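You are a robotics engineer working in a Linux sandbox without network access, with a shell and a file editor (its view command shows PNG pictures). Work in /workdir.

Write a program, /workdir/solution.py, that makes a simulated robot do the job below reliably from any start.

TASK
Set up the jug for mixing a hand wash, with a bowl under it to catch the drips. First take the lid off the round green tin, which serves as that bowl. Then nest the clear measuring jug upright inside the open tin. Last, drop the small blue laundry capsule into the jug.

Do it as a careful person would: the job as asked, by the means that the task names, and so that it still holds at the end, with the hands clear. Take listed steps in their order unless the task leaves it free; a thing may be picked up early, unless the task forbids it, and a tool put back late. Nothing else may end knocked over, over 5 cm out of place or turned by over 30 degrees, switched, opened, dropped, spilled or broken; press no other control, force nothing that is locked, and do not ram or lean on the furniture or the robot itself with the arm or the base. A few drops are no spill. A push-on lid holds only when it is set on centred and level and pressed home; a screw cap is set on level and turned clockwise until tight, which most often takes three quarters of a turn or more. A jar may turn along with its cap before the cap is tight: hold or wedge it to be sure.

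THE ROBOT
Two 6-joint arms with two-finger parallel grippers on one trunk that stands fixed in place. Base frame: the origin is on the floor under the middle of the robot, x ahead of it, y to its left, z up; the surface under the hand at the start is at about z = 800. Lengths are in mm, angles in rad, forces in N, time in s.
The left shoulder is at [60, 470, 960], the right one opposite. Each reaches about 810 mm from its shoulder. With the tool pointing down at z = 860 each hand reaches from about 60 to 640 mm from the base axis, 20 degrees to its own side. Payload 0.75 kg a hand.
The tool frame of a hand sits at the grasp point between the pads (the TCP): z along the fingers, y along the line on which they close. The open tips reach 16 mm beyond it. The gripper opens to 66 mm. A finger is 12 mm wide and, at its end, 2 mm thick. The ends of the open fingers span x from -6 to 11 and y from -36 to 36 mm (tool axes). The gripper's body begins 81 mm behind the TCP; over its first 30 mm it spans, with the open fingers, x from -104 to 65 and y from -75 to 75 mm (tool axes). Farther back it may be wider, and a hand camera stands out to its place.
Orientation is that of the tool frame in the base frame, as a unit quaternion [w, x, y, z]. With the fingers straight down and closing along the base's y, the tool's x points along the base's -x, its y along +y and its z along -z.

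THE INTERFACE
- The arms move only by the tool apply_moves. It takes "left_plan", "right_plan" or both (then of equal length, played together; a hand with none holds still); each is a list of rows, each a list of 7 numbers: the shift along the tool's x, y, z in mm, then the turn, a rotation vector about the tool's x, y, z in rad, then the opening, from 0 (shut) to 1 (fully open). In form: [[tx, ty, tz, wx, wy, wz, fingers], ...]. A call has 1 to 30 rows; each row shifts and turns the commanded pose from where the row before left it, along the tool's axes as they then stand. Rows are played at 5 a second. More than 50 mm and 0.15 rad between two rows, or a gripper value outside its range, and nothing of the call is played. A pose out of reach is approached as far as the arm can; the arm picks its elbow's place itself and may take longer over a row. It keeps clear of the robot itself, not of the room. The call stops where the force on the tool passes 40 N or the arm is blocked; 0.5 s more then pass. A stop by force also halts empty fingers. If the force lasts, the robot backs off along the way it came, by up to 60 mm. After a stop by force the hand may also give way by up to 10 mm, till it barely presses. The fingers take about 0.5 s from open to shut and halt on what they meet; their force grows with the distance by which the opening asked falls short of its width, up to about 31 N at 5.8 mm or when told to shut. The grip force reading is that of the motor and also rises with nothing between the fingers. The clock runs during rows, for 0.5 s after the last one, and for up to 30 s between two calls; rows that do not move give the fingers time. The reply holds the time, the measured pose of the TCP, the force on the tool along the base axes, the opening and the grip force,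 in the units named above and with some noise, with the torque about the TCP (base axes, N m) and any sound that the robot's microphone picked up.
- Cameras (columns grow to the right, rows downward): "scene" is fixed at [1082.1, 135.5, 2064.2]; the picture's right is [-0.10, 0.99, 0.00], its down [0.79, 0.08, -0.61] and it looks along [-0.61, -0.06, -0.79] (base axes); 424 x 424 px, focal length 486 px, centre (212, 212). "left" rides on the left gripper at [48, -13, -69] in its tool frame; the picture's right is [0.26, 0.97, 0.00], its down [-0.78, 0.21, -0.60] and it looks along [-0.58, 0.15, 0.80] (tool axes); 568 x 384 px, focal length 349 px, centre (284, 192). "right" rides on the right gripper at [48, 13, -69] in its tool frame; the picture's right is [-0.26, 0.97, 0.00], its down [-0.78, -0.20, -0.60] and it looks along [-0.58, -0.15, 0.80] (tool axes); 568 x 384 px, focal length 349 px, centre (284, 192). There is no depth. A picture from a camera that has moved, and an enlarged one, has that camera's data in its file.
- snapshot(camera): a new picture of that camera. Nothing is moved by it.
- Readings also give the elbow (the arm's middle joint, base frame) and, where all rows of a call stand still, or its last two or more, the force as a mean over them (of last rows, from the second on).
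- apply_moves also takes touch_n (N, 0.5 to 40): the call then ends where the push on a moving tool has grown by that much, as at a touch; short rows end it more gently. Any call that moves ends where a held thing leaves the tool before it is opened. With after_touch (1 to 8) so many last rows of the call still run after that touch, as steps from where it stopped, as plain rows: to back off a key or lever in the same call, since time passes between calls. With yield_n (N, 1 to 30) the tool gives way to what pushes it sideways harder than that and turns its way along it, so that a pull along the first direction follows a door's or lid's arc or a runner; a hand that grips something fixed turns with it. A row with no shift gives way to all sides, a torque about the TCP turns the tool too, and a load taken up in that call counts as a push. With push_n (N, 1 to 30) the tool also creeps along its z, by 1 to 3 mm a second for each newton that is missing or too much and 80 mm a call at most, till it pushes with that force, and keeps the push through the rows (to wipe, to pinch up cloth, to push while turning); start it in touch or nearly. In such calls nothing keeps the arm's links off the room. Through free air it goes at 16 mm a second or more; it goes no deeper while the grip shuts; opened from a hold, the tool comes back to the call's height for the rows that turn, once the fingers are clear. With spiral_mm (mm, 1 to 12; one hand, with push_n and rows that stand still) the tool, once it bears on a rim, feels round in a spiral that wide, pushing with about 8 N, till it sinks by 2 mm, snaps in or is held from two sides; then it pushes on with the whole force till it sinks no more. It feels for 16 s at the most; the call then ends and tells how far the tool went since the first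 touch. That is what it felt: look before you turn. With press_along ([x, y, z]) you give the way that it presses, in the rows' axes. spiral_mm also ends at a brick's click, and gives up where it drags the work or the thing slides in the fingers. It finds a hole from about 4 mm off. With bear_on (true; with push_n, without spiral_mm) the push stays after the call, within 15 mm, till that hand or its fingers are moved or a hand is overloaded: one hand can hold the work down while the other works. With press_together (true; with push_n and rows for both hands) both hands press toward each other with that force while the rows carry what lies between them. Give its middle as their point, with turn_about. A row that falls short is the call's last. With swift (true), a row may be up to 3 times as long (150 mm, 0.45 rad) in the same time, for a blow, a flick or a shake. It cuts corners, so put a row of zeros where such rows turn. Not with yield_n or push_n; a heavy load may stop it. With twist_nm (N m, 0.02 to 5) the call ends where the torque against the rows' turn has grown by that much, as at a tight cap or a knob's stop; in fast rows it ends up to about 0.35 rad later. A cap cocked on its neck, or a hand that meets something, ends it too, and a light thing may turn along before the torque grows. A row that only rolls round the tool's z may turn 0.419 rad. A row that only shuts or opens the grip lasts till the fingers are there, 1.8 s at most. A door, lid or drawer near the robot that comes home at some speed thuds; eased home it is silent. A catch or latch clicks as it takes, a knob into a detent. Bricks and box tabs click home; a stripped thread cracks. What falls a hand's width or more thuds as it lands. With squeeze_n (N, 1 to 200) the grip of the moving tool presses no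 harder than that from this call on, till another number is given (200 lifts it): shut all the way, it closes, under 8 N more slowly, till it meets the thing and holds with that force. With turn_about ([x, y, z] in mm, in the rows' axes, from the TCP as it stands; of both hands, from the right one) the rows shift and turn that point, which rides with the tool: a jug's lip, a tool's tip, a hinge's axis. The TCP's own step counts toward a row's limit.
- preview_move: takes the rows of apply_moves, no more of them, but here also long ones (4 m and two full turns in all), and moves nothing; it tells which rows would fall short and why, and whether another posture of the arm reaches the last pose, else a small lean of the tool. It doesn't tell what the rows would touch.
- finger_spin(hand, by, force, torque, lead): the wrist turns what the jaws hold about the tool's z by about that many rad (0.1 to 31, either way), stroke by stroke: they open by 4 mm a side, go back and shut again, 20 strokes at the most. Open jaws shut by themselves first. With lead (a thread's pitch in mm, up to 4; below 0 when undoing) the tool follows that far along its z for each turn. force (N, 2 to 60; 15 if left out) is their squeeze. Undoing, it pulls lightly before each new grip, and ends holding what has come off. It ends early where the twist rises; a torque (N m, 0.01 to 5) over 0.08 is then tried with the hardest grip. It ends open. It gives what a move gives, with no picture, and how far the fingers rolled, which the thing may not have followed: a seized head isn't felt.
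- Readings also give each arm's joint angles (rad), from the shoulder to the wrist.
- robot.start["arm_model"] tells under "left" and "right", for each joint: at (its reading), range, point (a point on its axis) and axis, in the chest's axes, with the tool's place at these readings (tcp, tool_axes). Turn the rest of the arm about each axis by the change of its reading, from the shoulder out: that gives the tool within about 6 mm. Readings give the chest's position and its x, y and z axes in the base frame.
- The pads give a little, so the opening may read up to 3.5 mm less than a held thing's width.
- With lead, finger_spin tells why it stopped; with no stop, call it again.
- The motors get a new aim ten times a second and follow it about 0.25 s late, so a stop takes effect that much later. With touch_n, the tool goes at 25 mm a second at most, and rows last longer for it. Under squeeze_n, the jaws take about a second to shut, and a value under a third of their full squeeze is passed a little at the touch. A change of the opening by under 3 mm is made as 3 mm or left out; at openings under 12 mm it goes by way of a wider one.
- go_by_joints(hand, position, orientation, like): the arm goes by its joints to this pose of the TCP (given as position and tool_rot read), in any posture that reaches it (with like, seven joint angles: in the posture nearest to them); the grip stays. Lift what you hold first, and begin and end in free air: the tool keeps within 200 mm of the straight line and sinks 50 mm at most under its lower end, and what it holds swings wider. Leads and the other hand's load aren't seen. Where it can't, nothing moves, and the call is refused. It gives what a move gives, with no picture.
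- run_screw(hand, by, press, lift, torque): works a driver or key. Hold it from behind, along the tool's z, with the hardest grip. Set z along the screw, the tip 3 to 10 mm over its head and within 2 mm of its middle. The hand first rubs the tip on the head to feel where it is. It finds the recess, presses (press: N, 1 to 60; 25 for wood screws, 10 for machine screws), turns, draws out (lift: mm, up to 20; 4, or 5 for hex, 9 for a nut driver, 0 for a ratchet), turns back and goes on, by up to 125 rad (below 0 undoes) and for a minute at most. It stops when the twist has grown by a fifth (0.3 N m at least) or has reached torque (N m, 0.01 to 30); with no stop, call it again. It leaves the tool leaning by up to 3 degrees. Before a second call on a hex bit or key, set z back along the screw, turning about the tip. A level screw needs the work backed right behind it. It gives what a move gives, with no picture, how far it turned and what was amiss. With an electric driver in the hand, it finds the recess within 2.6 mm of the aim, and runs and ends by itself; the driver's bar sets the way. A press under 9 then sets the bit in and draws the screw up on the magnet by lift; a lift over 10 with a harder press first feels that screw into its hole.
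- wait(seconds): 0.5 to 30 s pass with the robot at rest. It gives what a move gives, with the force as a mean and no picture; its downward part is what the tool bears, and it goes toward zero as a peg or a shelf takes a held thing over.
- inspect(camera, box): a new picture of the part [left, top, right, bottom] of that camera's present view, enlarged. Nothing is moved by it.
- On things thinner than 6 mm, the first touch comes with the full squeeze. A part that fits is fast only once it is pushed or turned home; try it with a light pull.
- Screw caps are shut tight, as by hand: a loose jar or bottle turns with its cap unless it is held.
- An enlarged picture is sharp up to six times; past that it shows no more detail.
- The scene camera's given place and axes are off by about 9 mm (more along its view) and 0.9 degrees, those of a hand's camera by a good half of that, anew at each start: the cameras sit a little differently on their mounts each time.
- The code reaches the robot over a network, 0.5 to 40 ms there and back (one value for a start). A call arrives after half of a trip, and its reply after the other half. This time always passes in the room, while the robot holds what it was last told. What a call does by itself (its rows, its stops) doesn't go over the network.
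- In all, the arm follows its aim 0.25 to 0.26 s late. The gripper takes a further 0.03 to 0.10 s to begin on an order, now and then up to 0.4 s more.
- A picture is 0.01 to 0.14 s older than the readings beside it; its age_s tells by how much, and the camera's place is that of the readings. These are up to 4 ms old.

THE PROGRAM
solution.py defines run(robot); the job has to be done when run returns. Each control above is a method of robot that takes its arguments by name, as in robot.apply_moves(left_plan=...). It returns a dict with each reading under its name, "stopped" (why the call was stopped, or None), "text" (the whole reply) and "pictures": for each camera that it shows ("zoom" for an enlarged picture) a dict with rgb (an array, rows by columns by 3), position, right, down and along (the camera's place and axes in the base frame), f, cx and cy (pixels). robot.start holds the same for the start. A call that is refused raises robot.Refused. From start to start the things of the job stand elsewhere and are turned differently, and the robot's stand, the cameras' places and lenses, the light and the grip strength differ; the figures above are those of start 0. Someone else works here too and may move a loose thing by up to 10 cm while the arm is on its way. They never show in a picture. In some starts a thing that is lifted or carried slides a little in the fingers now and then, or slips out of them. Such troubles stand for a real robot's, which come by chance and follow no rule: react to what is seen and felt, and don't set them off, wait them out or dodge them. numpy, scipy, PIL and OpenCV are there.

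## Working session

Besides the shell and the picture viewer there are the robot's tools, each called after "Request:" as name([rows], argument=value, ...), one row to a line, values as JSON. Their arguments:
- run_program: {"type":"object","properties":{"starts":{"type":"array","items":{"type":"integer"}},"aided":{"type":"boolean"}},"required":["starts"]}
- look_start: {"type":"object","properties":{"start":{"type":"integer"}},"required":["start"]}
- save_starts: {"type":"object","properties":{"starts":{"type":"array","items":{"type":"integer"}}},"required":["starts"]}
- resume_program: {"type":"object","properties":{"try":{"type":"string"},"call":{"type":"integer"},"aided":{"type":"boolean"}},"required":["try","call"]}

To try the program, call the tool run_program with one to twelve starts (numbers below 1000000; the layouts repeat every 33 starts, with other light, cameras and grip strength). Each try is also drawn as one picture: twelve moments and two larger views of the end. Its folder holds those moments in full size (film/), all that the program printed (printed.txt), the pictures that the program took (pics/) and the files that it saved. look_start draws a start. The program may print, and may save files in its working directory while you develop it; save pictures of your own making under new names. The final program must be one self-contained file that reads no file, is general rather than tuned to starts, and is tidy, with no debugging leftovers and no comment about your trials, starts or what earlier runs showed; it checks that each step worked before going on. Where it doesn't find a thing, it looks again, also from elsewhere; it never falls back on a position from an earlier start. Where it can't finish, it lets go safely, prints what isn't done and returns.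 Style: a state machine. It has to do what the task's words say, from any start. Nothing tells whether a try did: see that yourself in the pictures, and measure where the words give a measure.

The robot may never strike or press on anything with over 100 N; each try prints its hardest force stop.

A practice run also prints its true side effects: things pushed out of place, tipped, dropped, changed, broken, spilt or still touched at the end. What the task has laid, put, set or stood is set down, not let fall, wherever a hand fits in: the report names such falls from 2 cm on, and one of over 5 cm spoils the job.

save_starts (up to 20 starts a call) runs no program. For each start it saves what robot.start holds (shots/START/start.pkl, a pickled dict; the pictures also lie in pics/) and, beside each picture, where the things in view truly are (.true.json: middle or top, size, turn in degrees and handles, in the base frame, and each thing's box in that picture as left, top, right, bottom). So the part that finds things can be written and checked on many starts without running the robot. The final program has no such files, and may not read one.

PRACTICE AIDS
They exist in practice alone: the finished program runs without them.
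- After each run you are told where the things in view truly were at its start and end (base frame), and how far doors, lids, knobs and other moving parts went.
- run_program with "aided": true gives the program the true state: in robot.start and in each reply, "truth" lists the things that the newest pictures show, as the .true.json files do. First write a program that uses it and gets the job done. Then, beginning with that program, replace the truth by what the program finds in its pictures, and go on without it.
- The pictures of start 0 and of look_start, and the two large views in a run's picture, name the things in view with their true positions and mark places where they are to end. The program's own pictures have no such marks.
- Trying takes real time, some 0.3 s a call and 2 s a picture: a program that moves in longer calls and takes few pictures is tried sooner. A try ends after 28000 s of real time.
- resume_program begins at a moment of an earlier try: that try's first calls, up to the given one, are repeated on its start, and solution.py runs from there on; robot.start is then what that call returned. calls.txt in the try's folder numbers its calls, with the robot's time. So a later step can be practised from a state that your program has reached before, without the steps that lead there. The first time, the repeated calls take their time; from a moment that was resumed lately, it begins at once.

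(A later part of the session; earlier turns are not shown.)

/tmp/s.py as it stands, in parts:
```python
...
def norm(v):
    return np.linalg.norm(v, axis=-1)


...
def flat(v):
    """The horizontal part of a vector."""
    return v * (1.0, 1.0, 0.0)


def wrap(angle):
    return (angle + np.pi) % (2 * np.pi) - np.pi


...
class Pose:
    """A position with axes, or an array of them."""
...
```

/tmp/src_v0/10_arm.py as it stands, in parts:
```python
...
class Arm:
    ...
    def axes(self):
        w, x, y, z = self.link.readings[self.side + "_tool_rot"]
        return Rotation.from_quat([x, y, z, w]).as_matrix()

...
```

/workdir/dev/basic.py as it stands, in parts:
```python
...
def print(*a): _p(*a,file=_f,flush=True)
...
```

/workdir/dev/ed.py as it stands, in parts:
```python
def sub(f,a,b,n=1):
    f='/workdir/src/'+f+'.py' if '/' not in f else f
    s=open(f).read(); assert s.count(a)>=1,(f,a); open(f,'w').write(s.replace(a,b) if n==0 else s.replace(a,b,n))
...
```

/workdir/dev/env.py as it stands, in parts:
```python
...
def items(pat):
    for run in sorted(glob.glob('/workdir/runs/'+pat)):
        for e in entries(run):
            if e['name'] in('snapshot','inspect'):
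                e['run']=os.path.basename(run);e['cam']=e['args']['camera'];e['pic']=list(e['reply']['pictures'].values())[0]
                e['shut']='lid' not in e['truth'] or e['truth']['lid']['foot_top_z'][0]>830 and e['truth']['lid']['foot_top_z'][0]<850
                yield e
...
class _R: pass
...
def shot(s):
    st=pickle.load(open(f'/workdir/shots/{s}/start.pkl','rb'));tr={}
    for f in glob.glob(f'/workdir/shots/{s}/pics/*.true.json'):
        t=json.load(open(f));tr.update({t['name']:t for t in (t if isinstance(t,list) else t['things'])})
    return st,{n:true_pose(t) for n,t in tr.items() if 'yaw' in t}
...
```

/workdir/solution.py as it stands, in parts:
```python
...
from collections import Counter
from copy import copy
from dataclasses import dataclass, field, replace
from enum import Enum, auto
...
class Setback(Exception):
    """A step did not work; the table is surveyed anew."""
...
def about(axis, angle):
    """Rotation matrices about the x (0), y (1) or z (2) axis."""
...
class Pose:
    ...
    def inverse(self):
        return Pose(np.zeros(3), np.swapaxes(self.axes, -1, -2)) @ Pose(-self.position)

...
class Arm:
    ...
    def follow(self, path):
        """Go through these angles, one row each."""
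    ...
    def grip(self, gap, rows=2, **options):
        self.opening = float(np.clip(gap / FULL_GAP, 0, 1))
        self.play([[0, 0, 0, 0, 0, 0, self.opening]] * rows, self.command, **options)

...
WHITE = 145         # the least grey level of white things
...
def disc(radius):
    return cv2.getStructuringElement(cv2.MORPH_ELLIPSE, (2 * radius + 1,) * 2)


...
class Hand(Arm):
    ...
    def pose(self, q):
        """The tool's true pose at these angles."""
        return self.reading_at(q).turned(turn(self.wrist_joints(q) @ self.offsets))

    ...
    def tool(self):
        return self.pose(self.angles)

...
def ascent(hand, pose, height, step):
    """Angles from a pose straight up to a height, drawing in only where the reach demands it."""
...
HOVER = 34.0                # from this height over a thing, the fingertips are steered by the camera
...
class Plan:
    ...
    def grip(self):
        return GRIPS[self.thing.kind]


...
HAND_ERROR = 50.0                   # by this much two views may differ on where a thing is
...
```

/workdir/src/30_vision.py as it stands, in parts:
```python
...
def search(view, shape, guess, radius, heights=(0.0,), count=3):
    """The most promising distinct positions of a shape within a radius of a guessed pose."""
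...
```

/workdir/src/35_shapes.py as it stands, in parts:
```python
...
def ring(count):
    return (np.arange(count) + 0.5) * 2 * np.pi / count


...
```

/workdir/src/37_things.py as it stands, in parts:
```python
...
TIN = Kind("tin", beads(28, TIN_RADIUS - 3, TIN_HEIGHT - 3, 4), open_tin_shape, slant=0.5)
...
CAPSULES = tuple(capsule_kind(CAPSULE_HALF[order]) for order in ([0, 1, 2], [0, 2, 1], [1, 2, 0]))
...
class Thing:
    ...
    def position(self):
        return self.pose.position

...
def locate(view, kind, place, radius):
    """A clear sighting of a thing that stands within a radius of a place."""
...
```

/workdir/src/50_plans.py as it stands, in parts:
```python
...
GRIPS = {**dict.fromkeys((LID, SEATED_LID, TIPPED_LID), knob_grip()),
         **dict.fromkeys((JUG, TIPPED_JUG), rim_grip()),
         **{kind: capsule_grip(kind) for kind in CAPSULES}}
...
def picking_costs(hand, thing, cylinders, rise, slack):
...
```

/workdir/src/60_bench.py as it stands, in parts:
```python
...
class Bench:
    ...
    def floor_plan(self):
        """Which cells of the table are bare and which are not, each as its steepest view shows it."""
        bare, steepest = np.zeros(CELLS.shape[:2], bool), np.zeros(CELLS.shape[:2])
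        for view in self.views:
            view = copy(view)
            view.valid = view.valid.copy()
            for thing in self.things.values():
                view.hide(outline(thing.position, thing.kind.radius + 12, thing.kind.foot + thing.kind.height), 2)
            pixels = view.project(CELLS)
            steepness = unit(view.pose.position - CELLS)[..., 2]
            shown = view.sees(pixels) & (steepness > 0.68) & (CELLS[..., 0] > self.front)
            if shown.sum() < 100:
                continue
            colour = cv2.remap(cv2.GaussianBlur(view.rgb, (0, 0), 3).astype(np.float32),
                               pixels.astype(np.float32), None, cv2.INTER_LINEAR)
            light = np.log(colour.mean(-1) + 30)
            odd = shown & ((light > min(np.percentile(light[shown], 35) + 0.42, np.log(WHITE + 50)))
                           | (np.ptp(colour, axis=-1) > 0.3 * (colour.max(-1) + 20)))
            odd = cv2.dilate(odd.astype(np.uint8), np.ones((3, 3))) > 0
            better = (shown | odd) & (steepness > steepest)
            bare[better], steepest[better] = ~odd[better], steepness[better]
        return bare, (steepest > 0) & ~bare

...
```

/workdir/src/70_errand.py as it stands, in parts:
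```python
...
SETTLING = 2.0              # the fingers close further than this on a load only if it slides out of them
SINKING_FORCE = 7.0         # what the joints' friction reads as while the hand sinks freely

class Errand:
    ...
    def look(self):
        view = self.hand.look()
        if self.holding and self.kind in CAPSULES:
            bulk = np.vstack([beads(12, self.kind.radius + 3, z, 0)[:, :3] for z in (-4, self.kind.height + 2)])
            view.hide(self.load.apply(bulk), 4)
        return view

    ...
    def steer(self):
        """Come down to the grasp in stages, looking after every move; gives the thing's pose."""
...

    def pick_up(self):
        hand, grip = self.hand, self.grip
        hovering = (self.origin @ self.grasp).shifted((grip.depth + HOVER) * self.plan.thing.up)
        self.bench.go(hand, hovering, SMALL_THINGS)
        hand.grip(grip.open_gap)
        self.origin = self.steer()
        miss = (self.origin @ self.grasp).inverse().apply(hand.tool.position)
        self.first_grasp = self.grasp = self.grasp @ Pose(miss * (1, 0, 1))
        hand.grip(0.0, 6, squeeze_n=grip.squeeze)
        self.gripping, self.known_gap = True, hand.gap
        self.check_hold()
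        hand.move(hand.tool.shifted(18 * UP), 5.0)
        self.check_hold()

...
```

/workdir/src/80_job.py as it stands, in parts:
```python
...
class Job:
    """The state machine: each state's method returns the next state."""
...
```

View /workdir/v/a.png

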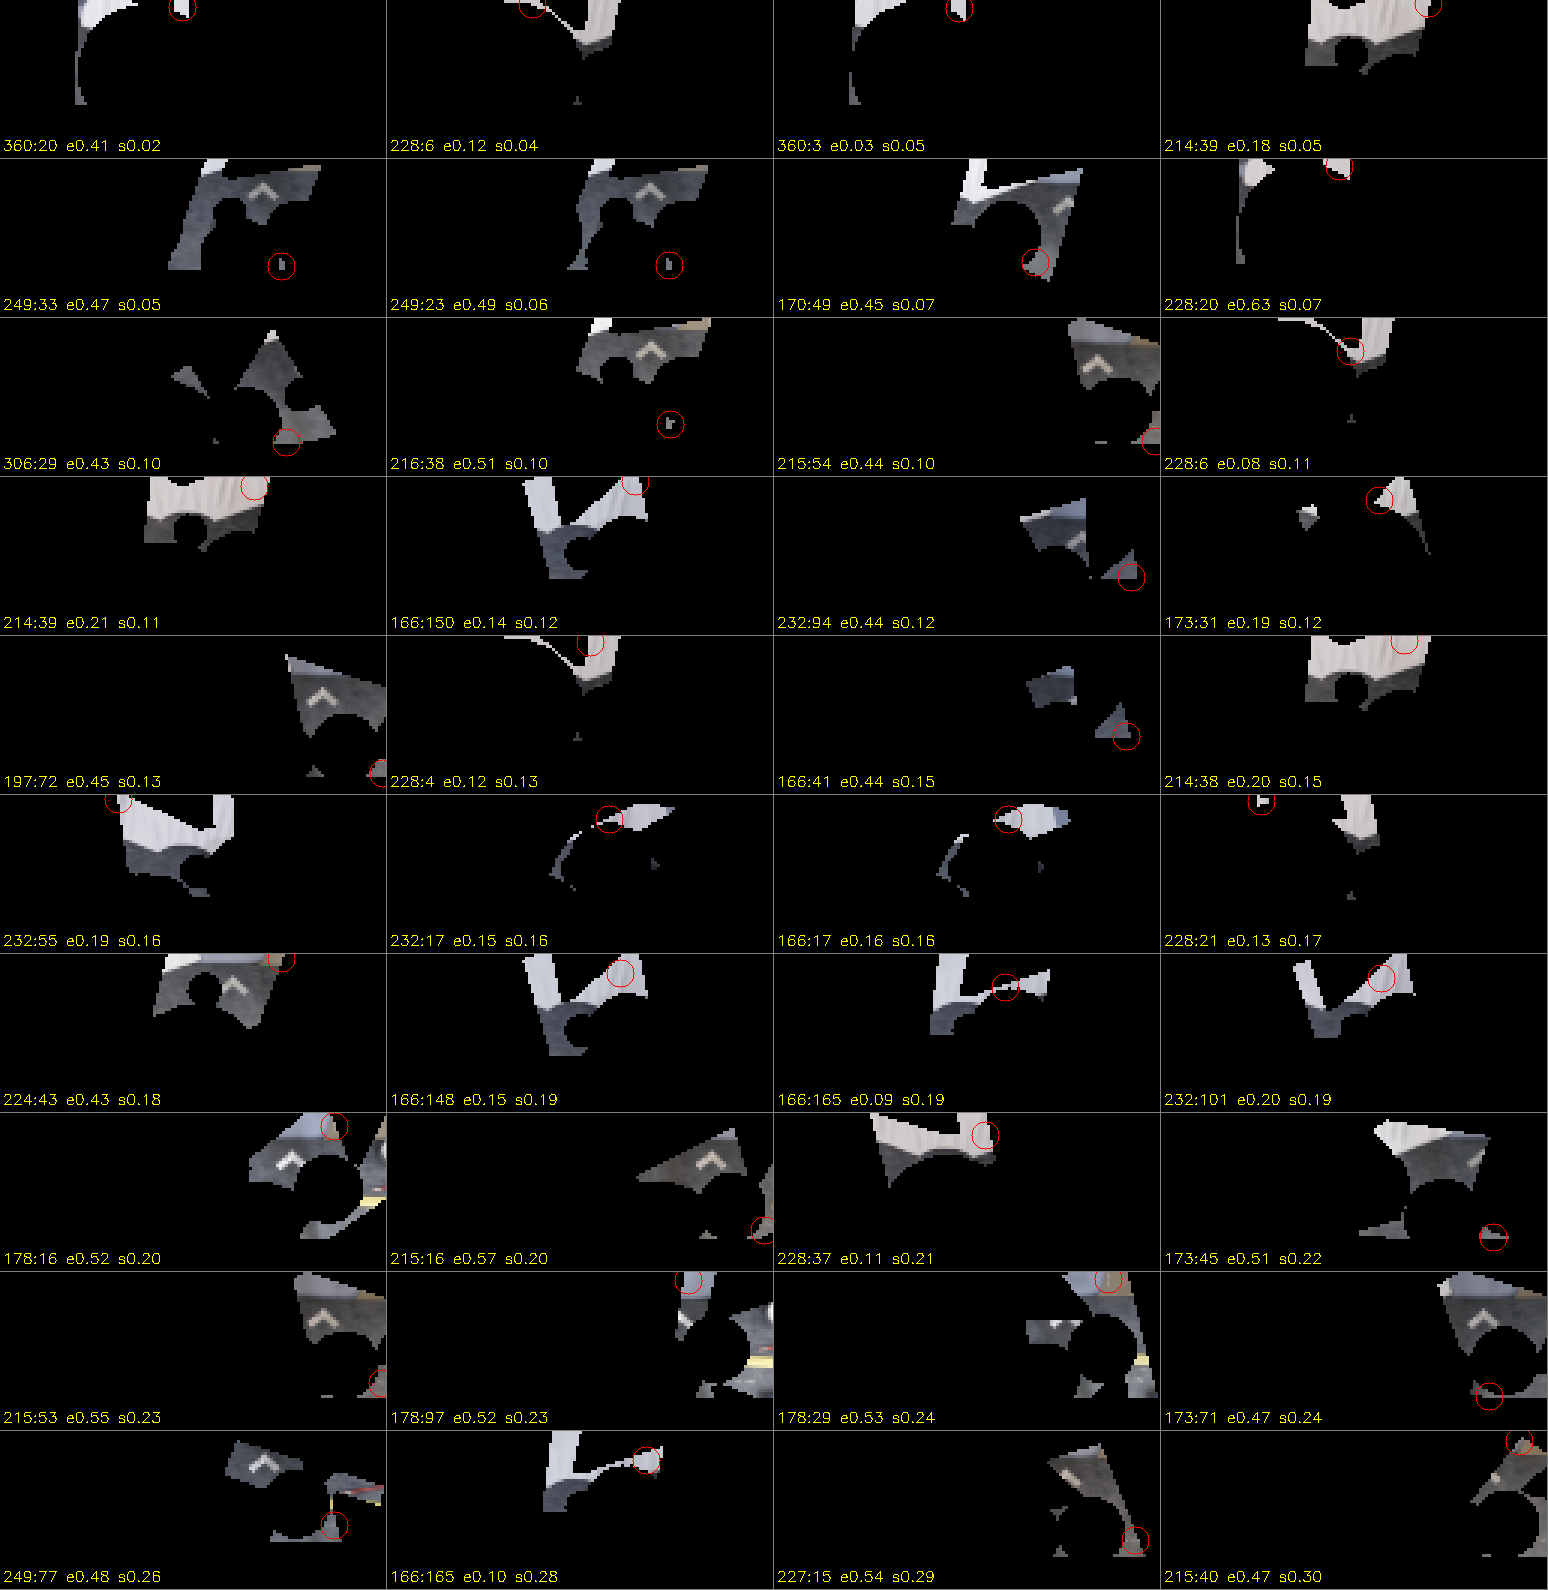

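```bash
cd /workdir/dev && cat ed.py && cat > /tmp/x.py <<'EOF'
f='/workdir/src/60_bench.py';s=open(f).read()
old='''            odd = shown & ((light > min(np.percentile(light[shown], 35) + 0.42, np.log(WHITE + 50)))
                           | (np.ptp(colour, axis=-1) > 0.3 * (colour.max(-1) + 20)))
            odd = cv2.dilate(odd.astype(np.uint8), np.ones((3, 3))) > 0
            better = (shown | odd) & (steepness > steepest)
'''
new='''            excess = light - np.percentile(light[shown], 35)
            smooth = light - cv2.erode(np.where(shown, light, np.inf), disc(2)) < 0.3
            sheen = smooth & (excess > 0.42) & (excess < 0.65)      # it tells nothing either way
            odd = shown & (((excess > 0.42) & ~sheen) | (colour.mean(-1) > WHITE + 20)
                           | (np.ptp(colour, axis=-1) > 0.3 * (colour.max(-1) + 20)))
            odd = cv2.dilate(odd.astype(np.uint8), np.ones((3, 3))) > 0
            better = ((shown & ~sheen) | odd) & (steepness > steepest)
'''
assert old in s;open(f,'w').write(s.replace(old,new))
EOF
python3 /tmp/x.py; cd /workdir; cat src/*.py dev/t_debug.py > solution.py; nproc; cd dev; (for k in 1 2 3 4; do timeout 560 python3 t_job.py "[$k]" > /tmp/job$k.txt 2>&1 & done; wait); cat /tmp/job[1-4].txt | cut -c1-220
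```

```text
def sub(f,a,b,n=1):
    f='/workdir/src/'+f+'.py' if '/' not in f else f
    s=open(f).read(); assert s.count(a)>=1,(f,a); open(f,'w').write(s.replace(a,b) if n==0 else s.replace(a,b,n))
def cut(f,a,b,new):
    f='/workdir/src/'+f+'.py' if '/' not in f else f
    s=open(f).read(); i=s.index(a); j=s.index(b,i) if b else len(s); open(f,'w').write(s[:i]+new+s[j:])
2
0 of 33 failed
2 25 put_:lidR0.2@500,-290 put_:jugL4.4@440,70 (jug->396,140) put_:jugL4.4@440,70 nest:jugR2.3 drop:capL5.3 24s
0 of 33 failed
3 18 put_:lidR0.0@440,-340 put_:jugL0.6@400,30 put_:capR8.0@550,-470 (jug->331,11) nest:jugR0.1 drop:capR1.4 6s
0 of 33 failed
4 18 put_:lidR0.0@440,-340 (jug->511,42) put_:jugL1.6@390,20 put_:capR7.4@550,-470 nest:jugR0.3 drop:capR1.4 10s
0 of 33 failed
```

Request:
run_program(starts=[346,339,348], aided=true)

```text
start 346: the program ran to its end; ended at 316 s after 172 calls; force stops 0; side effects: none; picture: runs/037_start346/film.png
truly, at the start (base frame, mm): mending tin middle [422.0, -130.0, 830.0], turned -90.0 degrees; measuring jug middle [352.0, 214.0, 872.0], turned -113.0 degrees; laundry capsule middle [530.0, 8.0, 809.0], turned 160.0 degrees; lid middle [422.0, -130.0, 863.0], turned -90.0 degrees; thread spool middle [522.0, 270.0, 821.0], turned -90.0 degrees
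truly, at the end (base frame, mm): mending tin middle [421.0, -130.0, 830.0], turned -90.0 degrees; measuring jug middle [407.0, -138.0, 876.0], turned -143.0 degrees; laundry capsule middle [435.0, -145.0, 817.0], turned 47.0 degrees; lid middle [421.0, -328.0, 817.0], turned -96.0 degrees; lint roller middle [310.0, -750.0, 826.0], turned -78.0 degrees; ruler middle [410.0, -750.0, 801.0], turned -94.0 degrees

start 339: the program ran to its end; ended at 224 s after 132 calls; force stops 0; side effects: none; picture: runs/037_start339/film.png
truly, at the start (base frame, mm): mending tin middle [370.0, 13.0, 830.0], turned -90.0 degrees; measuring jug middle [441.0, 264.0, 872.0], turned 120.0 degrees; laundry capsule middle [492.0, -10.0, 809.0], turned 72.0 degrees; lid middle [370.0, 13.0, 863.0], turned -90.0 degrees; thread spool middle [470.0, 413.0, 821.0], turned -90.0 degrees
truly, at the end (base frame, mm): mending tin middle [368.0, 12.0, 830.0], turned -90.0 degrees; measuring jug middle [360.0, 28.0, 876.0], turned 108.0 degrees; laundry capsule middle [351.0, 3.0, 817.0], turned 171.0 degrees; lint roller middle [310.0, -750.0, 826.0], turned -78.0 degrees; ruler middle [410.0, -750.0, 801.0], turned -94.0 degrees

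start 348: the program ran to its end; ended at 373 s after 209 calls; force stops 0; side effects: none; picture: runs/037_start348/film.png
truly, at the start (base frame, mm): mending tin middle [420.0, -146.0, 830.0], turned -90.0 degrees; measuring jug middle [449.0, 112.0, 872.0], turned -153.0 degrees; laundry capsule middle [532.0, -123.0, 809.0], turned -118.0 degrees; lid middle [420.0, -146.0, 863.0], turned -90.0 degrees; thread spool middle [520.0, 254.0, 821.0], turned -90.0 degrees
truly, at the end (base frame, mm): mending tin middle [420.0, -147.0, 830.0], turned -90.0 degrees; measuring jug middle [403.0, -146.0, 876.0], turned -172.0 degrees; laundry capsule middle [420.0, -143.0, 829.0], turned 161.0 degrees; lint roller middle [360.0, -600.0, 826.0], turned -78.0 degrees; ruler middle [460.0, -600.0, 801.0], turned -94.0 degrees; lid middle [474.0, -329.0, 817.0], turned -96.0 degrees; pencil middle [520.0, -580.0, 804.0], turned -81.0 degrees; linen spray bottle trigger middle [620.0, -729.0, 980.0], turned to -0.0 degrees (shut 0.0, open 20.0)
truly, parts that move: dial turns from 0 (shut) to 355 (open) degrees: 0 at the start, 0 to 0 on the way, 0 at the end; linen spray bottle trigger turns from 0 (shut) to 20 (open) degrees: -0 at the start, -0 to -0 on the way, -0 at the end
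```

```bash
cd /workdir && for r in 037_start339 037_start348 037_start346; do echo $r; grep -E "PLAN|PRINT|grip 0" runs/$r/out.txt | cut -c1-170; done; cat dev/pm.py; ls runs/035_start348; ls runs/035_start348/pics | grep png | tr '\n' ' ' | sed 's/.png//g'
```

```text
037_start339
22 PLAN put_aside lid right cost 0.4 lean -0.30 az -98 goal [ 370. -180.  800.] q [1.  0.9 1.  0.2 1.  2.6] offs [0. 0. 0.]
32   grip 0.0 20.0 [369.6   5.4 880.1]
61 PLAN nest jug left cost 0.2 lean -0.26 az 64 goal [370.3  10.7 804. ] q [-0.5  0.3  1.7 -0.3  0.9 -2. ] offs [ 0.9 -1.1  0.3]
71   grip 0.0 5.0 [391.3 249.1 913.7]
106 PLAN drop capsule right cost 7.0 lean -0.75 az -146 goal [364.9   9.9 938.8] q [0.6 1.2 0.7 0.8 1.1 1.6] offs [-0.5 -0.9 -0.9]
116   grip 0.0 43.8 [496.7 -20.7 814.3]
037_start348
21 PLAN put_aside lid right cost 0.0 lean -0.14 az 172 goal [ 470. -340.  800.] q [ 0.8  0.7  1.3 -0.1  1.1 -2.2] offs [-0.4 -1.3 -2.6]
32   grip 0.0 19.2 [ 417.7 -153.5  880.5]
66 PLAN put_aside jug left cost 1.0 lean -0.20 az -94 goal [400.  30. 800.] q [-0.7  0.6  1.3  0.2  1.1  2. ] offs [ 0.8  0.6 -0.8]
77   grip 0.0 3.0 [437.2 170.4 916.2]
102 PLAN put_aside capsule right cost 7.9 lean -0.15 az 124 goal [ 590. -450.  800.] q [ 0.6  1.1  0.7 -0.1  1.2 -2.5] offs [-0.8 -2.5 -1.3]
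113   grip 0.0 41.1 [ 530.5 -128.9  818.9]
143 PLAN nest jug right cost 0.4 lean -0.44 az 86 goal [ 424.7 -155.5  804. ] q [ 1.   0.8  1.1 -0.3  1.  -2.3] offs [-0.7 -2.5 -1.4]
153   grip 0.0 6.0 [420.9 -38.  916. ]
183 PLAN drop capsule right cost 1.5 lean -0.15 az 180 goal [ 422.1 -150.7  928. ] q [-0.   0.9  1.1  0.1  1.1  2.3] offs [-0.5 -2.5 -1.3]
194   grip 0.0 30.3 [ 581.6 -447.5  817.5]
037_start346
23 PLAN put_aside lid right cost 0.0 lean -0.14 az 142 goal [ 420. -330.  800.] q [ 0.8  0.8  1.1 -0.1  1.3 -1.6] offs [-1.2 -1.9 -3.8]
33   grip 0.0 19.6 [ 420.5 -132.5  882.9]
64 PLAN put_aside jug left cost 0.7 lean -0.20 az -96 goal [350.  40. 800.] q [-0.6  0.1  2.  -0.2  0.9 -1.6] offs [ 0.8  1.5 -1. ]
74   grip 0.0 4.1 [308.2 253.4 915.7]
102 PLAN nest jug right cost 0.4 lean -0.43 az 66 goal [ 422.9 -133.5  804. ] q [ 1.   0.7  1.2 -0.2  0.9 -2.4] offs [-1.5 -1.  -6.5]
113   grip 0.0 6.2 [380.1 -13.  916.8]
142 PLAN drop capsule left cost 5.5 lean -0.60 az -11 goal [ 424.5 -138.8  950.4] q [-0.8  1.1  0.9  0.3  0.6  2.7] offs [ 1.1  1.6 -0.4]
155   grip 0.0 31.7 [525.   13.7 818.1]
import cv2,numpy as np,sys,glob
run,cols,w=sys.argv[1],int(sys.argv[2]),int(sys.argv[3]); n=sys.argv[4:]
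im=[cv2.resize(cv2.imread(glob.glob(f'/workdir/runs/{run}/pics/{int(k):03d}_*.png')[0]),(w,w*384//568),interpolation=cv2.INTER_AREA) for k in n]
im=[(255*(i/255.)**.75).astype(np.uint8) for i in im]
for i,k in zip(im,n): cv2.putText(i,k,(4,20),0,.7,(0,255,255),2)
im+=[im[0]*0]*(-len(im)%cols)
cv2.imwrite('/workdir/v/a.png',np.vstack([np.hstack(im[i:i+cols]) for i in range(0,len(im),cols)]))
calls.txt
film
film.png
pics
printed.txt
solution.py
000_left 000_right 000_scene 006_left 012_right 016_scene 018_right 022_left 026_right 031_right 034_right 036_right 038_right 042_right 044_right 047_right 049_right 068_right 071_right 075_left 079_right 082_right 087_left 089_left 091_left 094_left 097_left 099_left 102_left 117_right 119_right 122_right 124_right 126_right 131_right 133_right 135_right 137_right 142_right 160_right 162_right 164_right 167_right 169_right 174_right 176_right 178_right 180_right 182_right 185_right 188_right 190_right 192_right 212_right 215_right 217_right 219_right 223_right 225_right 227_right 229_right 232_right 234_right 237_right 239_right 241_right 243_right 244_right 259_right 261_right 263_right 267_right 269_right 271_right 273_right 276_right 278_right 286_right 288_right 
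```

View /workdir/runs/035_start348/film.png

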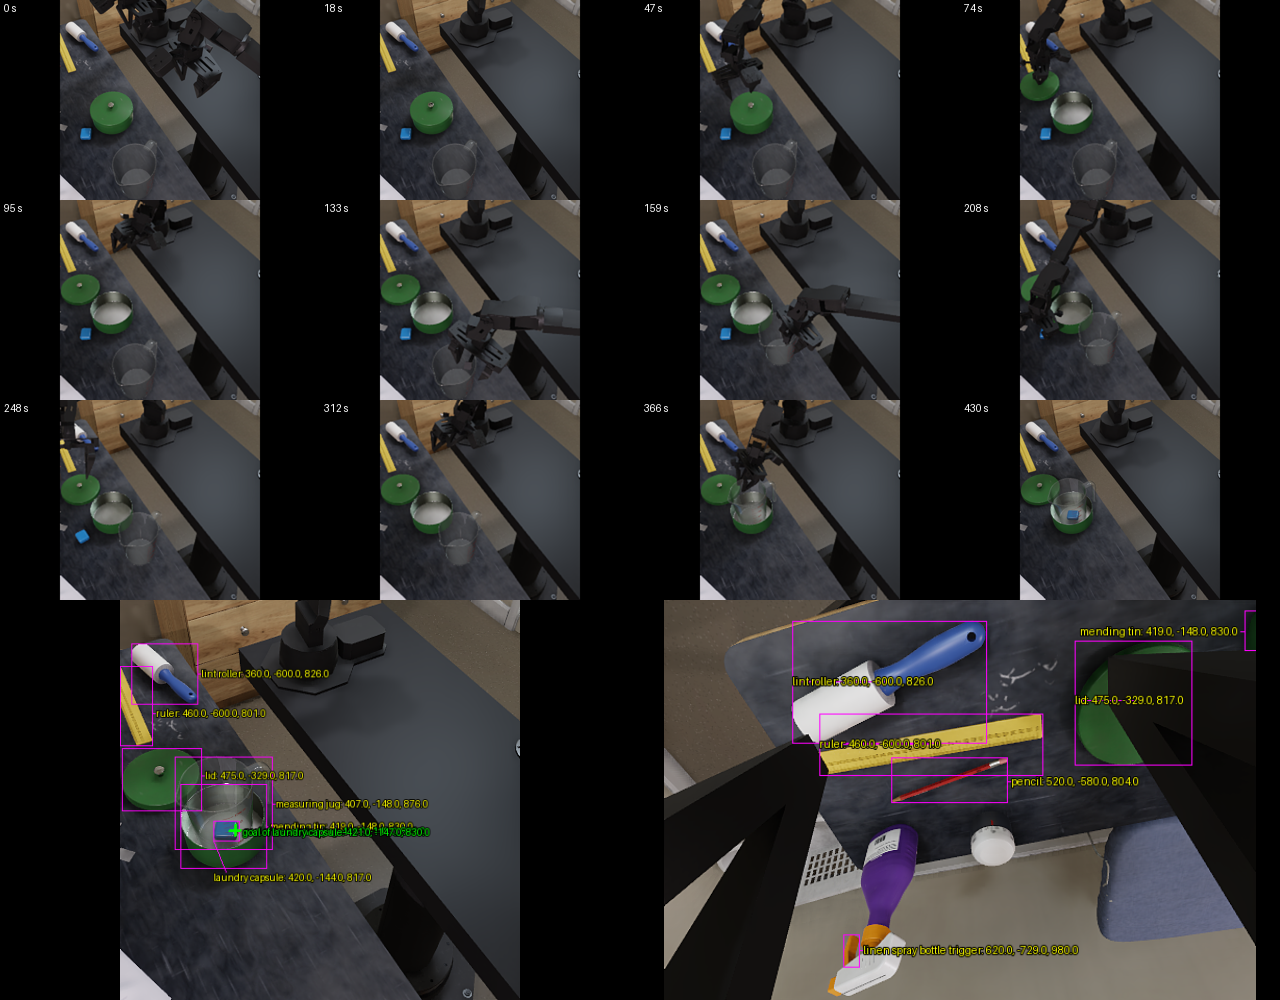

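```bash
cd /workdir && python3 - <<'EOF'
import glob,re
rows=[]
for f in sorted(glob.glob('runs/0[23]*/out.txt')):
    cur=None
    for l in open(f):
        if 'PLAN' in l:
            cur=None
            m=re.search(r'PLAN (\w+) capsule (\w+) cost ([\d.]+) lean ([-\d.]+) az ([-\d]+)',l)
            if m: cur=dict(run=f[5:-8].replace('_start',':'),act=m[1][:4],cost=float(m[3]),lean=float(m[4]),az=int(m[5]),gap=None,ev='');rows.append(cur)
        elif cur and 'grip 0.0' in l and cur['gap'] is None: cur['gap']=float(l.split()[3]);cur['n']=int(l.split()[0])
        elif cur and 'PRINT' in l and not cur['ev']: cur['ev']=('SLIP+%d'%(int(l.split()[0])-cur.get('n',0)) if 'left the tool' in l or 'not in the fingers' in l else 'other')
        elif cur and 'STATE SURVEY' in l: cur=None
rows=[r for r in rows if r['gap'] is not None]
from collections import Counter
c=Counter()
for r in rows:
    r['off']=abs((r['az']+45)%90-45);c[r['off']//5*5,r['ev'][:4]=='SLIP']+=1
print(sorted(c.items()))
for r in rows:
    if r['off']>15 or r['ev'][:4]=='SLIP': print(r['run'],r['act'],r['cost'],r['lean'],r['off'],r['gap'],r['ev'])
EOF
```

```text
[((0, False), 46), ((0, True), 1), ((10, False), 22), ((20, False), 3), ((30, False), 7), ((30, True), 1), ((45, False), 2)]
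022:182 drop 1.5 -0.3 0 54.0 SLIP+0
023:166 put_ 16.2 -0.75 45 46.7 
023:166 drop 5.2 -0.75 22 35.4 
025:224 drop 5.1 -0.6 22 35.8 
025:229 put_ 5.8 -0.15 34 47.3 SLIP+16
025:229 drop 4.0 -0.6 22 34.6 
025:249 put_ 8.9 -0.15 34 36.7 
028:232 drop 7.6 -0.6 45 49.0 
028:315 put_ 8.0 0.15 34 43.7 
030:361 drop 5.4 -0.6 34 47.3 
033:232 put_ 14.2 -0.75 34 43.2 
033:306 put_ 11.8 -0.75 34 44.0 
037:339 drop 7.0 -0.75 34 43.8 
037:348 put_ 7.9 -0.15 34 41.1 
```

```bash
cd /workdir/dev && cat > /tmp/x.py <<'EOF'
from env import *
import env
for s in range(33):
  for seed in (0,1):
    rng=np.random.default_rng(seed*100+s);st,P=shot(s);r=env._R();r.start=st;b=Job(r).bench
    for h in b.hands: h.offsets=rng.normal(0,1,3)*(.035,.02,.05)*(seed>0)
    tin=Thing(TIN,Pose(P['mending tin'].position));cap=Thing(CAPSULES[0],P['laundry capsule']);g=GRIPS[cap.kind]
    off=np.round(np.degrees(wrap(4*(ring(32)-np.pi/32))/4))
    out=[];face=np.inf
    for sl in (0,.5):
      for h in b.hands:
        c=(picking_costs(h,cap,tin.cylinders,95,sl)).reshape(32,9).min(1);c=np.minimum(c[:16],c[16:])
        if sl==0: face=min(face,c[abs(off[:16])<12].min())
        if np.isfinite(c).any(): out.append(f'   {sl} {h.side[0]} '+' '.join('%3.0f'%x if np.isfinite(x) else '  .' for x in c))
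    if face>4: print(s,seed,cap.position,'d',int(norm(flat(cap.position-tin.position))));print('\n'.join(out))
print('        ',' '.join('%3d'%x for x in off[:16]))
EOF
python3 - < /tmp/x.py; sed -n 1,75p ../src/37_things.py
```

```text
7 1 [437. -31. 800.] d 119
   0 r   .   .   .   .   .   .   3   .   .   .   .   .   .   .   .   .
   0.5 r   .   .   .   .   .   4   3   3   .   .   .   4   6   .   .   .
9 0 [492. -10. 800.] d 124
   0.5 r   .   .   .   5   .   .   .   .   .   .   .   .   .   .   .   .
9 1 [492. -10. 800.] d 124
   0 r   .   .   .   5   .   .   .   .   .   .   .   .   .   .   .   .
   0.5 r   .   .   4   5   .   .   .   .   .   .   .   .   .   .   .   .
18 0 [ 532. -123.  800.] d 114
   0.5 r   .   .   .   .   .   .   .   .   .   .   .   4   5   .   .   .
18 1 [ 532. -123.  800.] d 114
   0.5 r   .   .   .   .   .   .   .   .   .   .   .   4   5   .   .   .
26 0 [592. -40. 800.] d 172
   0.5 r   .   4   .   .   .   5   4   4   .   .   .   .   .   .   .   .
26 1 [592. -40. 800.] d 172
   0.5 r   .   4   .   .   .   5   .   4   .   .   .   .   .   .   .   .
31 0 [501. -87. 800.] d 132
   0 r   .   .   .   .   .   5   .   .   .   .   .   3   4   4   .   .
   0.5 r   .   .   .   .   6   5   .   .   .   4   3   3   4   4   4   .
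31 1 [501. -87. 800.] d 132
   0 r   .   .   .   .   .   4   .   .   .   .   3   3   4   4   .   .
   0.5 r   .   .   .   .   6   4   .   .   .   3   3   3   4   4   3   .
           0  11  22  34 -45 -34 -22 -11   0  11  22  34 -45 -34 -22 -11


# ---------------------------------------------------------------- things

def beads(count, radius, z, size):
    """A level ring of spheres."""
    return np.c_[radius * heading(ring(count)) + z * UP, np.full(count, size)]


@dataclass(frozen=True, eq=False)
class Kind:
    """What a thing looks like, and spheres along its edges that stand for its bulk."""
    name: str
    spheres: np.ndarray
    shape: object
    round_shape: object = None      # the same from all sides, for things whose yaw matters
    yaws: object = ()
    held_shape: object = None       # what shows of it in the fingers
    foot: float = 0.0               # height of its foot above the table
    tilts: tuple = ()               # in which it may rest, if it does not stand level
    slant: float = 0.0              # of the line of sight that shows it best

    @property
    def radius(self):
        return (norm(self.spheres[:, :2]) + self.spheres[:, 3]).max()

    @property
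    def foot_radius(self):
        low = self.spheres[self.spheres[:, 2] <= self.spheres[:, 3]]
        return (norm(low[:, :2]) + low[:, 3]).max(initial=CAPSULE_HALF[0])

    @property
    def is_level(self):
        """Whether it stands level for sure, and is large enough to show a camera's tilt."""
        return not self.tilts and self not in CAPSULES

    @property
    def height(self):
        return (self.spheres[:, 2] + self.spheres[:, 3]).max()


def capsule_kind(half):
    """The capsule with these half sizes, the last of them upright."""
    corners = lattice((-1, 1), (-1, 1), 1) * (half - 9) + half * UP
    return Kind("capsule", np.c_[corners, np.full(4, 10.0)], partial(box_shape, half),
                partial(round_box_shape, half), ring(24)[:12])


LID = Kind("lid", np.vstack([beads(20, LID_RADIUS - 8, 8, 8), beads(6, 35, 8, 8), (0, 0, 23, 11)]),
           lid_shape, held_shape=lid_shape)
SEATED_LID = replace(LID, shape=seated_lid_shape, foot=LID_SEAT)
TIN = Kind("tin", beads(28, TIN_RADIUS - 3, TIN_HEIGHT - 3, 4), open_tin_shape, slant=0.5)
VEILED_TIN = replace(TIN, shape=veiled_tin_shape)
JUG = Kind("jug", np.vstack([np.c_[jug_rim(ring(30)), np.full(30, 2.0)], beads(14, JUG_FOOT - 3, 3, 3),
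                             [(74, 0, 130, 10), (91, 0, 128, 10), (92, 0, 86, 10), (92, 0, 44, 10)]]),
           jug_shape, round_jug_shape, ring(36), jug_foot_shape)
TIPPED_LID = replace(LID, tilts=(0.0, 0.25, 0.5, 0.75))
TIPPED_JUG = replace(JUG, shape=tipped_jug_shape, round_shape=tipped_body_shape, tilts=tuple(np.arange(8) / 4))
TIPPED = {kind.name: kind for kind in (TIPPED_LID, TIPPED_JUG)}
CAPSULES = tuple(capsule_kind(CAPSULE_HALF[order]) for order in ([0, 1, 2], [0, 2, 1], [1, 2, 0]))


@dataclass(frozen=True)
class Thing:
    kind: Kind
    pose: Pose

    @property
    def position(self):
        return self.pose.position

    @property
    def up(self):
        """The direction in which its top points."""
        return self.pose.axes[:, 2] if self.kind.tilts else UP
```

```bash
cd /workdir && python3 - <<'EOF'
import glob,re
for f in sorted(glob.glob('runs/0[23]*/out.txt')):
    cur=None;T={}
    try:
        for l in open(f[:-7]+'calls.txt'):
            p=l.split()
            if p[0].isdigit(): T[int(p[0])]=float(p[1])
    except Exception: pass
    for l in open(f):
        if 'PLAN' in l:
            m=re.search(r'PLAN (\w+) capsule (\w+) cost ([\d.]+) lean ([-\d.]+) az ([-\d]+)',l)
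            cur=[f[5:-8],m[1][:4],m[4],m[5]] if m and abs((int(m[5])+45)%90-45)>15 else None;on=False
        elif cur and 'grip 0.0' in l: on=True;t0=T.get(int(l.split()[0]),0);cur.append(l.split()[3])
        elif cur and on and ' gap ' in l: cur.append('%s@%.0f'%(re.search(r'gap ([\d.]+)',l)[1],T.get(int(l.split()[0]),0)-t0))
        elif cur and 'PRINT' in l: cur.append(l[:70].strip())
        elif cur and 'STATE SURVEY' in l: print(*cur);cur=None
EOF
grep -n "CAPSULE_HALF =" src/*.py; python3 dev/pm.py 035_start348 3 500 135 137 142
```

```text
022_start167 drop -0.60 146 197 PRINT DROP_CAPSULE: the right arm stopped: stopped in row 6 (right
023_start166 put_ -0.75 45 46.7 45.3@2 45.3@4 45.3@6 45.3@9
023_start166 drop -0.75 158 35.4 31.5@2 29.9@21 29.9@23
023_start174 put_ -0.75 -146 72 PRINT RELAY: the right arm stopped: stopped in row 6 (right hand):
024_start216 put_ 0.15 -56 114 PRINT RELAY: the right arm stopped: stopped in row 6 (right hand):
025_start224 drop -0.60 68 35.8 34.8@2 34.8@11 34.8@13
025_start229 put_ -0.15 124 47.3 46.0@2 46.0@4 46.0@8 46.0@11 46.0@14 88 PRINT RELAY: the right arm stopped: stopped in row 1 (right hand): 36.4@30
025_start229 drop -0.60 -158 34.6 31.2@2 31.2@14 31.2@16
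025_start240 put_ -0.75 -146 65 PRINT RELAY: the capsule is no longer where it was
025_start249 put_ -0.15 124 36.7 34.3@2 34.2@4 33.7@7 33.7@10 33.7@13
027_start306 put_ -0.75 -146 65 PRINT RELAY: the right arm is at the end of its reach
028_start232 drop -0.60 135 49.0 46.0@2 46.0@20 46.0@22
028_start306 put_ -0.75 -146 73 PRINT RELAY: the right arm stopped: stopped in row 6 (right hand):
028_start315 put_ 0.15 -56 43.7 33.8@2 33.8@4 33.8@8 33.8@10 33.8@14
030_start361 drop -0.60 -124 47.3 43.5@2 43.5@13 43.5@16
033_start232 put_ -0.75 56 43.2 35.0@2 35.0@5 35.0@6 35.0@10
033_start306 put_ -0.75 -146 44.0 31.5@2 31.0@4 31.0@8 31.0@11 31.0@14
037_start339 drop -0.75 -146 43.8 33.2@2 30.5@21 30.5@23
037_start348 put_ -0.15 124 41.1 39.3@2 39.3@4 39.3@7 39.3@10 39.3@13
```

View /workdir/v/a.png

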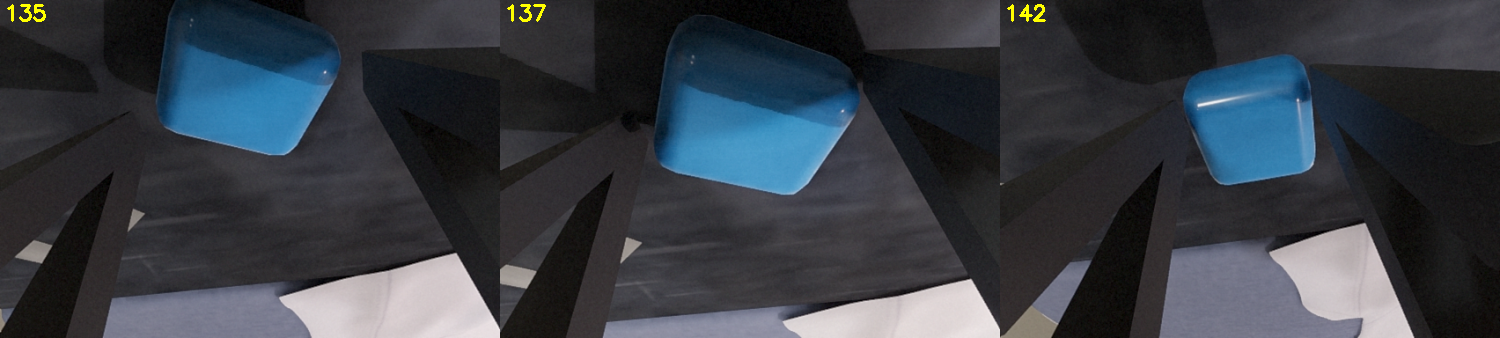

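```bash
cd /workdir && sed -n 106,130p runs/035_start348/calls.txt | tr '\n' ';'; echo; grep -H "left the tool\|not in the fingers" runs/0[23]*/printed.txt | cut -c1-140; python3 dev/pm.py 035_start348 3 500 142 160 162 164 167 169
```

```text
106 198.3 s apply_moves;107 199.5 s apply_moves;108 199.5 s snapshot;109 201.4 s apply_moves;110 201.5 s snapshot;111 203.1 s apply_moves;112 203.2 s snapshot;113 204.5 s apply_moves;114 204.5 s snapshot;115 208.1 s apply_moves;116 210.2 s apply_moves;117 214.8 s apply_moves;118 214.8 s snapshot;119 216.2 s apply_moves;120 216.9 s apply_moves;121 217.6 s apply_moves;122 218.4 s apply_moves;123 219.1 s apply_moves;124 219.9 s apply_moves;125 220.6 s apply_moves;126 221.4 s apply_moves;127 222.1 s apply_moves;128 222.9 s apply_moves;129 223.6 s apply_moves;130 225.2 s apply_moves;
runs/021_start200/printed.txt:DROP_CAPSULE: the right arm stopped: stopped in row 6 (right hand): the held thing left the tool; the commande
runs/021_start204/printed.txt:NEST_JUG: the right arm stopped: stopped in row 10 (right hand): the held thing left the tool; the commanded p
runs/022_start167/printed.txt:DROP_CAPSULE: the right arm stopped: stopped in row 6 (right hand): the held thing left the tool; the commande
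runs/022_start182/printed.txt:DROP_CAPSULE: the capsule is not in the fingers
runs/023_start166/printed.txt:RELAY: the left arm stopped: stopped in row 14 (left hand): the held thing left the tool; the commanded pose i
runs/023_start174/printed.txt:RELAY: the right arm stopped: stopped in row 6 (right hand): the held thing left the tool; the commanded pose 
runs/024_start216/printed.txt:RELAY: the right arm stopped: stopped in row 6 (right hand): the held thing left the tool; the commanded pose 
runs/025_start229/printed.txt:RELAY: the right arm stopped: stopped in row 1 (right hand): the held thing left the tool; the commanded pose 
runs/026_start306/printed.txt:RELAY: the right arm stopped: stopped in row 4 (right hand): the held thing left the tool; the commanded pose 
runs/026_start306/printed.txt:RECOVER: the capsule is not in the fingers
runs/026_start310/printed.txt:NEST_JUG: the right arm stopped: stopped in row 1 (right hand): the held thing left the tool; the commanded po
runs/028_start306/printed.txt:RELAY: the right arm stopped: stopped in row 6 (right hand): the held thing left the tool; the commanded pose 
runs/029_start361/printed.txt:DROP_CAPSULE: the right arm stopped: stopped in row 14 (right hand): the held thing left the tool; the command
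runs/029_start361/printed.txt:RECOVER: the capsule is not in the fingers
runs/034_start339/printed.txt:RELAY: the right arm stopped: stopped in row 5 (right hand): the held thing left the tool; the commanded pose 
runs/034_start339/printed.txt:RECOVER: the capsule is not in the fingers
runs/035_start348/printed.txt:RELAY: the right arm stopped: stopped in row 6 (right hand): the held thing left the tool; the commanded pose 
```

View /workdir/v/a.png

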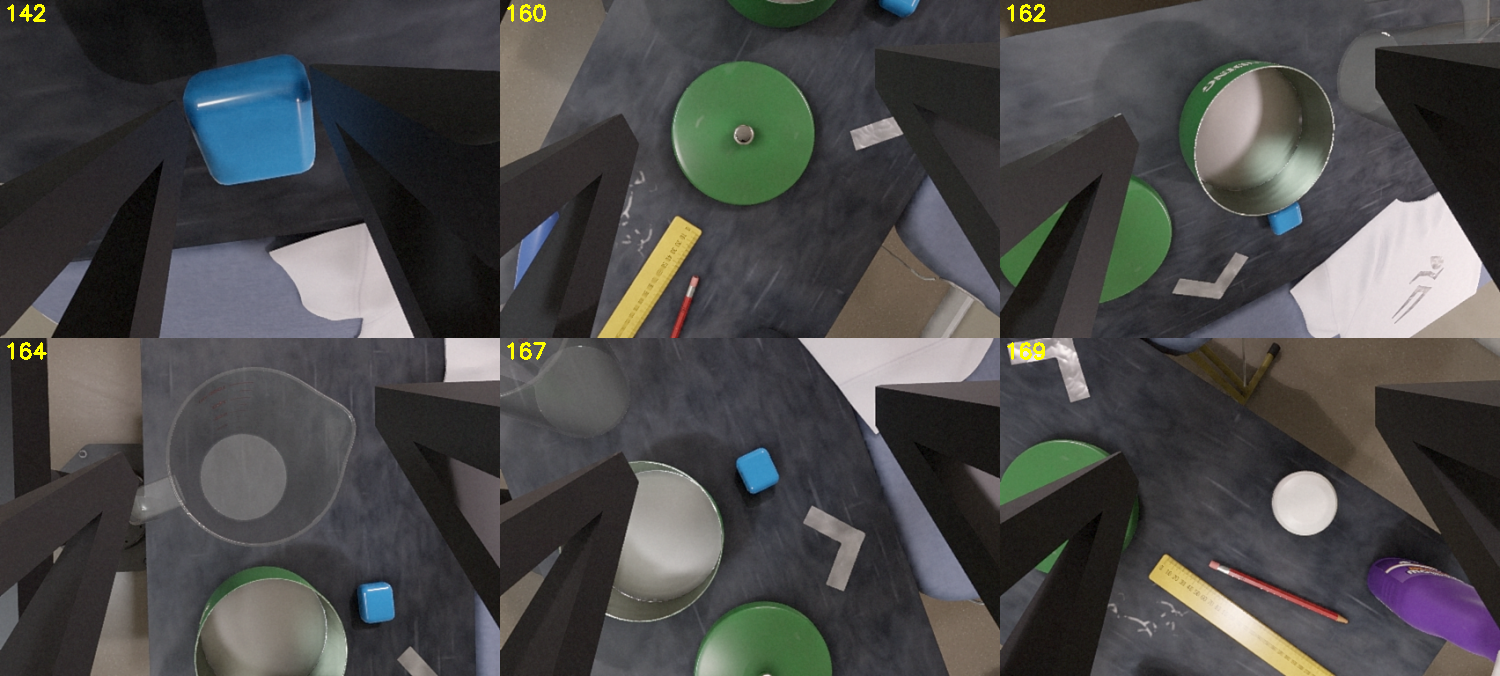

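```bash
cd /workdir/dev && cat > /tmp/x.py <<'EOF'
from ed import *
s=open('/workdir/src/70_errand.py').read()
if 'square_up' not in s:
  sub('00_head','from copy import copy\n','from contextlib import suppress\nfrom copy import copy\n')
  sub('70_errand','''    def pick_up(self):
''','''    def square_up(self):
        """Turn a capsule square to the fingers by a first pinch on the table; the plan turns with it."""
        hand, plan, before = self.hand, self.plan, self.steer()
        with suppress(Setback):         # the arm may take its turning for its loss
            hand.grip(0.0, 18, squeeze_n=self.grip.squeeze)
        hand.grip(self.grip.open_gap, 4, squeeze_n=200)
        hand.follow(ascent(hand, hand.tool, hand.tool.position[2] + self.grip.depth + HOVER, 10.0))
        sighting = locate(hand.look(), self.kind, before.position, HAND_ERROR)
        if sighting is None:
            raise Setback("the capsule is no longer where it was")
        self.bench.things["capsule"] = Thing(self.kind, sighting.pose)
        turning = Pose(np.zeros(3), about(2, sighting.pose.yaw - before.yaw))
        self.grasp = turning.inverse() @ plan.grasp
        self.plan = replace(plan, grasp=self.grasp, goal=plan.goal @ turning)

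    def pick_up(self):
''')
  sub('70_errand','''        hand.grip(grip.open_gap)
        self.origin = self.steer()
''','''        hand.grip(grip.open_gap)
        if self.kind in CAPSULES and abs(self.grasp.axes[:2, 1]).min() > np.sin(MOST_SKEW):
            self.square_up()
        self.origin = self.steer()
''')
  sub('70_errand','SINKING_FORCE = 7.0 ','MOST_SKEW = 0.3             # of the capsule\'s sides to the pads, for a safe hold\nSINKING_FORCE = 7.0 ')
EOF
python3 - < /tmp/x.py; cd ..; cat src/*.py dev/t_debug.py > solution.py; python3 -c "import ast;ast.parse(open('solution.py').read())"; sed -n 75,135p src/37_things.py
```

```text
        return self.pose.axes[:, 2] if self.kind.tilts else UP

    @property
    def cylinders(self):
        """Upright cylinders (x, y, top, radius) that stand for the thing as an obstacle."""
        radii = self.kind.spheres[:, 3:]
        return np.c_[self.pose.apply(self.kind.spheres[:, :3]) + radii * UP, radii]


def leeway(kind, tilt, spin=1e-4):
    """How freely a fit may shift, tilt and spin a thing."""
    tilt, spin = (0.02, 0.3) if kind in CAPSULES else (2 * tilt, 2 * tilt) if kind.tilts else (tilt, spin)
    return [30.0, 30.0, 10.0, tilt, tilt, spin]


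def best_of(sightings, least_support, least_seen):
    good = [s for s in sightings if s.support > least_support and s.seen > least_seen]
    return max(good, key=lambda sighting: sighting.merit, default=None)


def best_guess(view, shape, poses, shifts, tolerance):
    """Of these poses with each of these shifts, the one that meets the picture best."""
    score = np.array([scores(view, shape, pose.position + shifts, pose.axes, tolerance) for pose in poses])
    i, j = np.unravel_index(np.argmax(score), score.shape)
    return poses[i].shifted(shifts[j])


def fit_any_yaw(view, kind, pose):
    sighting = fit(view, kind.round_shape or kind.shape, pose, leeway(kind, 0.08))
    if kind.round_shape is None:
        return sighting
    ticks = np.linspace(-12, 12, 11) if kind in CAPSULES else 0.0
    turned = [sighting.pose @ Pose(np.zeros(3), about(2, yaw)) for yaw in kind.yaws]
    pose = best_guess(view, kind.shape, turned, lattice(ticks, ticks, 0.0), 3 if kind.tilts else 1)
    return fit(view, kind.shape, pose, leeway(kind, 0.08, 0.3))


def locate(view, kind, place, radius):
    """A clear sighting of a thing that stands within a radius of a place."""
    guess = Pose(on_table(place, kind.foot))
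    sightings = []
    for pose in search(view, kind.round_shape or kind.shape, guess, radius, (-9, -1, 7, 15, 23)):
        sighting = fit_any_yaw(view, kind, pose)
        shift = sighting.pose.position - guess.position
        stands = kind in CAPSULES or (-18 < shift[2] < 28 and sighting.pose.tilt < 0.16)
        if stands and norm(flat(shift)) < 1.3 * radius:
            sightings.append(sighting)
    return best_of(sightings, 0.63, 0.25)


def tipped_guesses(view, kind, place, radius):
    """The most promising poses of a thing that lies, leans or is propped up near a place."""
    ticks = np.arange(-radius, radius + 1, 10.0)
    shifts = lattice(ticks, ticks, (0.0, 28.0, 56.0))
    shifts = shifts[norm(flat(shifts)) <= radius]
    poses, merits = [], []
    for tilt in kind.tilts:
        for azimuth in ring(1 + int(28 * np.sin(tilt))):
            axes = about(2, azimuth) @ about(0, tilt)
            lowest = (kind.spheres[:, :3] @ axes[2] - kind.spheres[:, 3]).min()
            positions = on_table(place - axes[:, 2] * kind.height / 2, -lowest) + shifts
```

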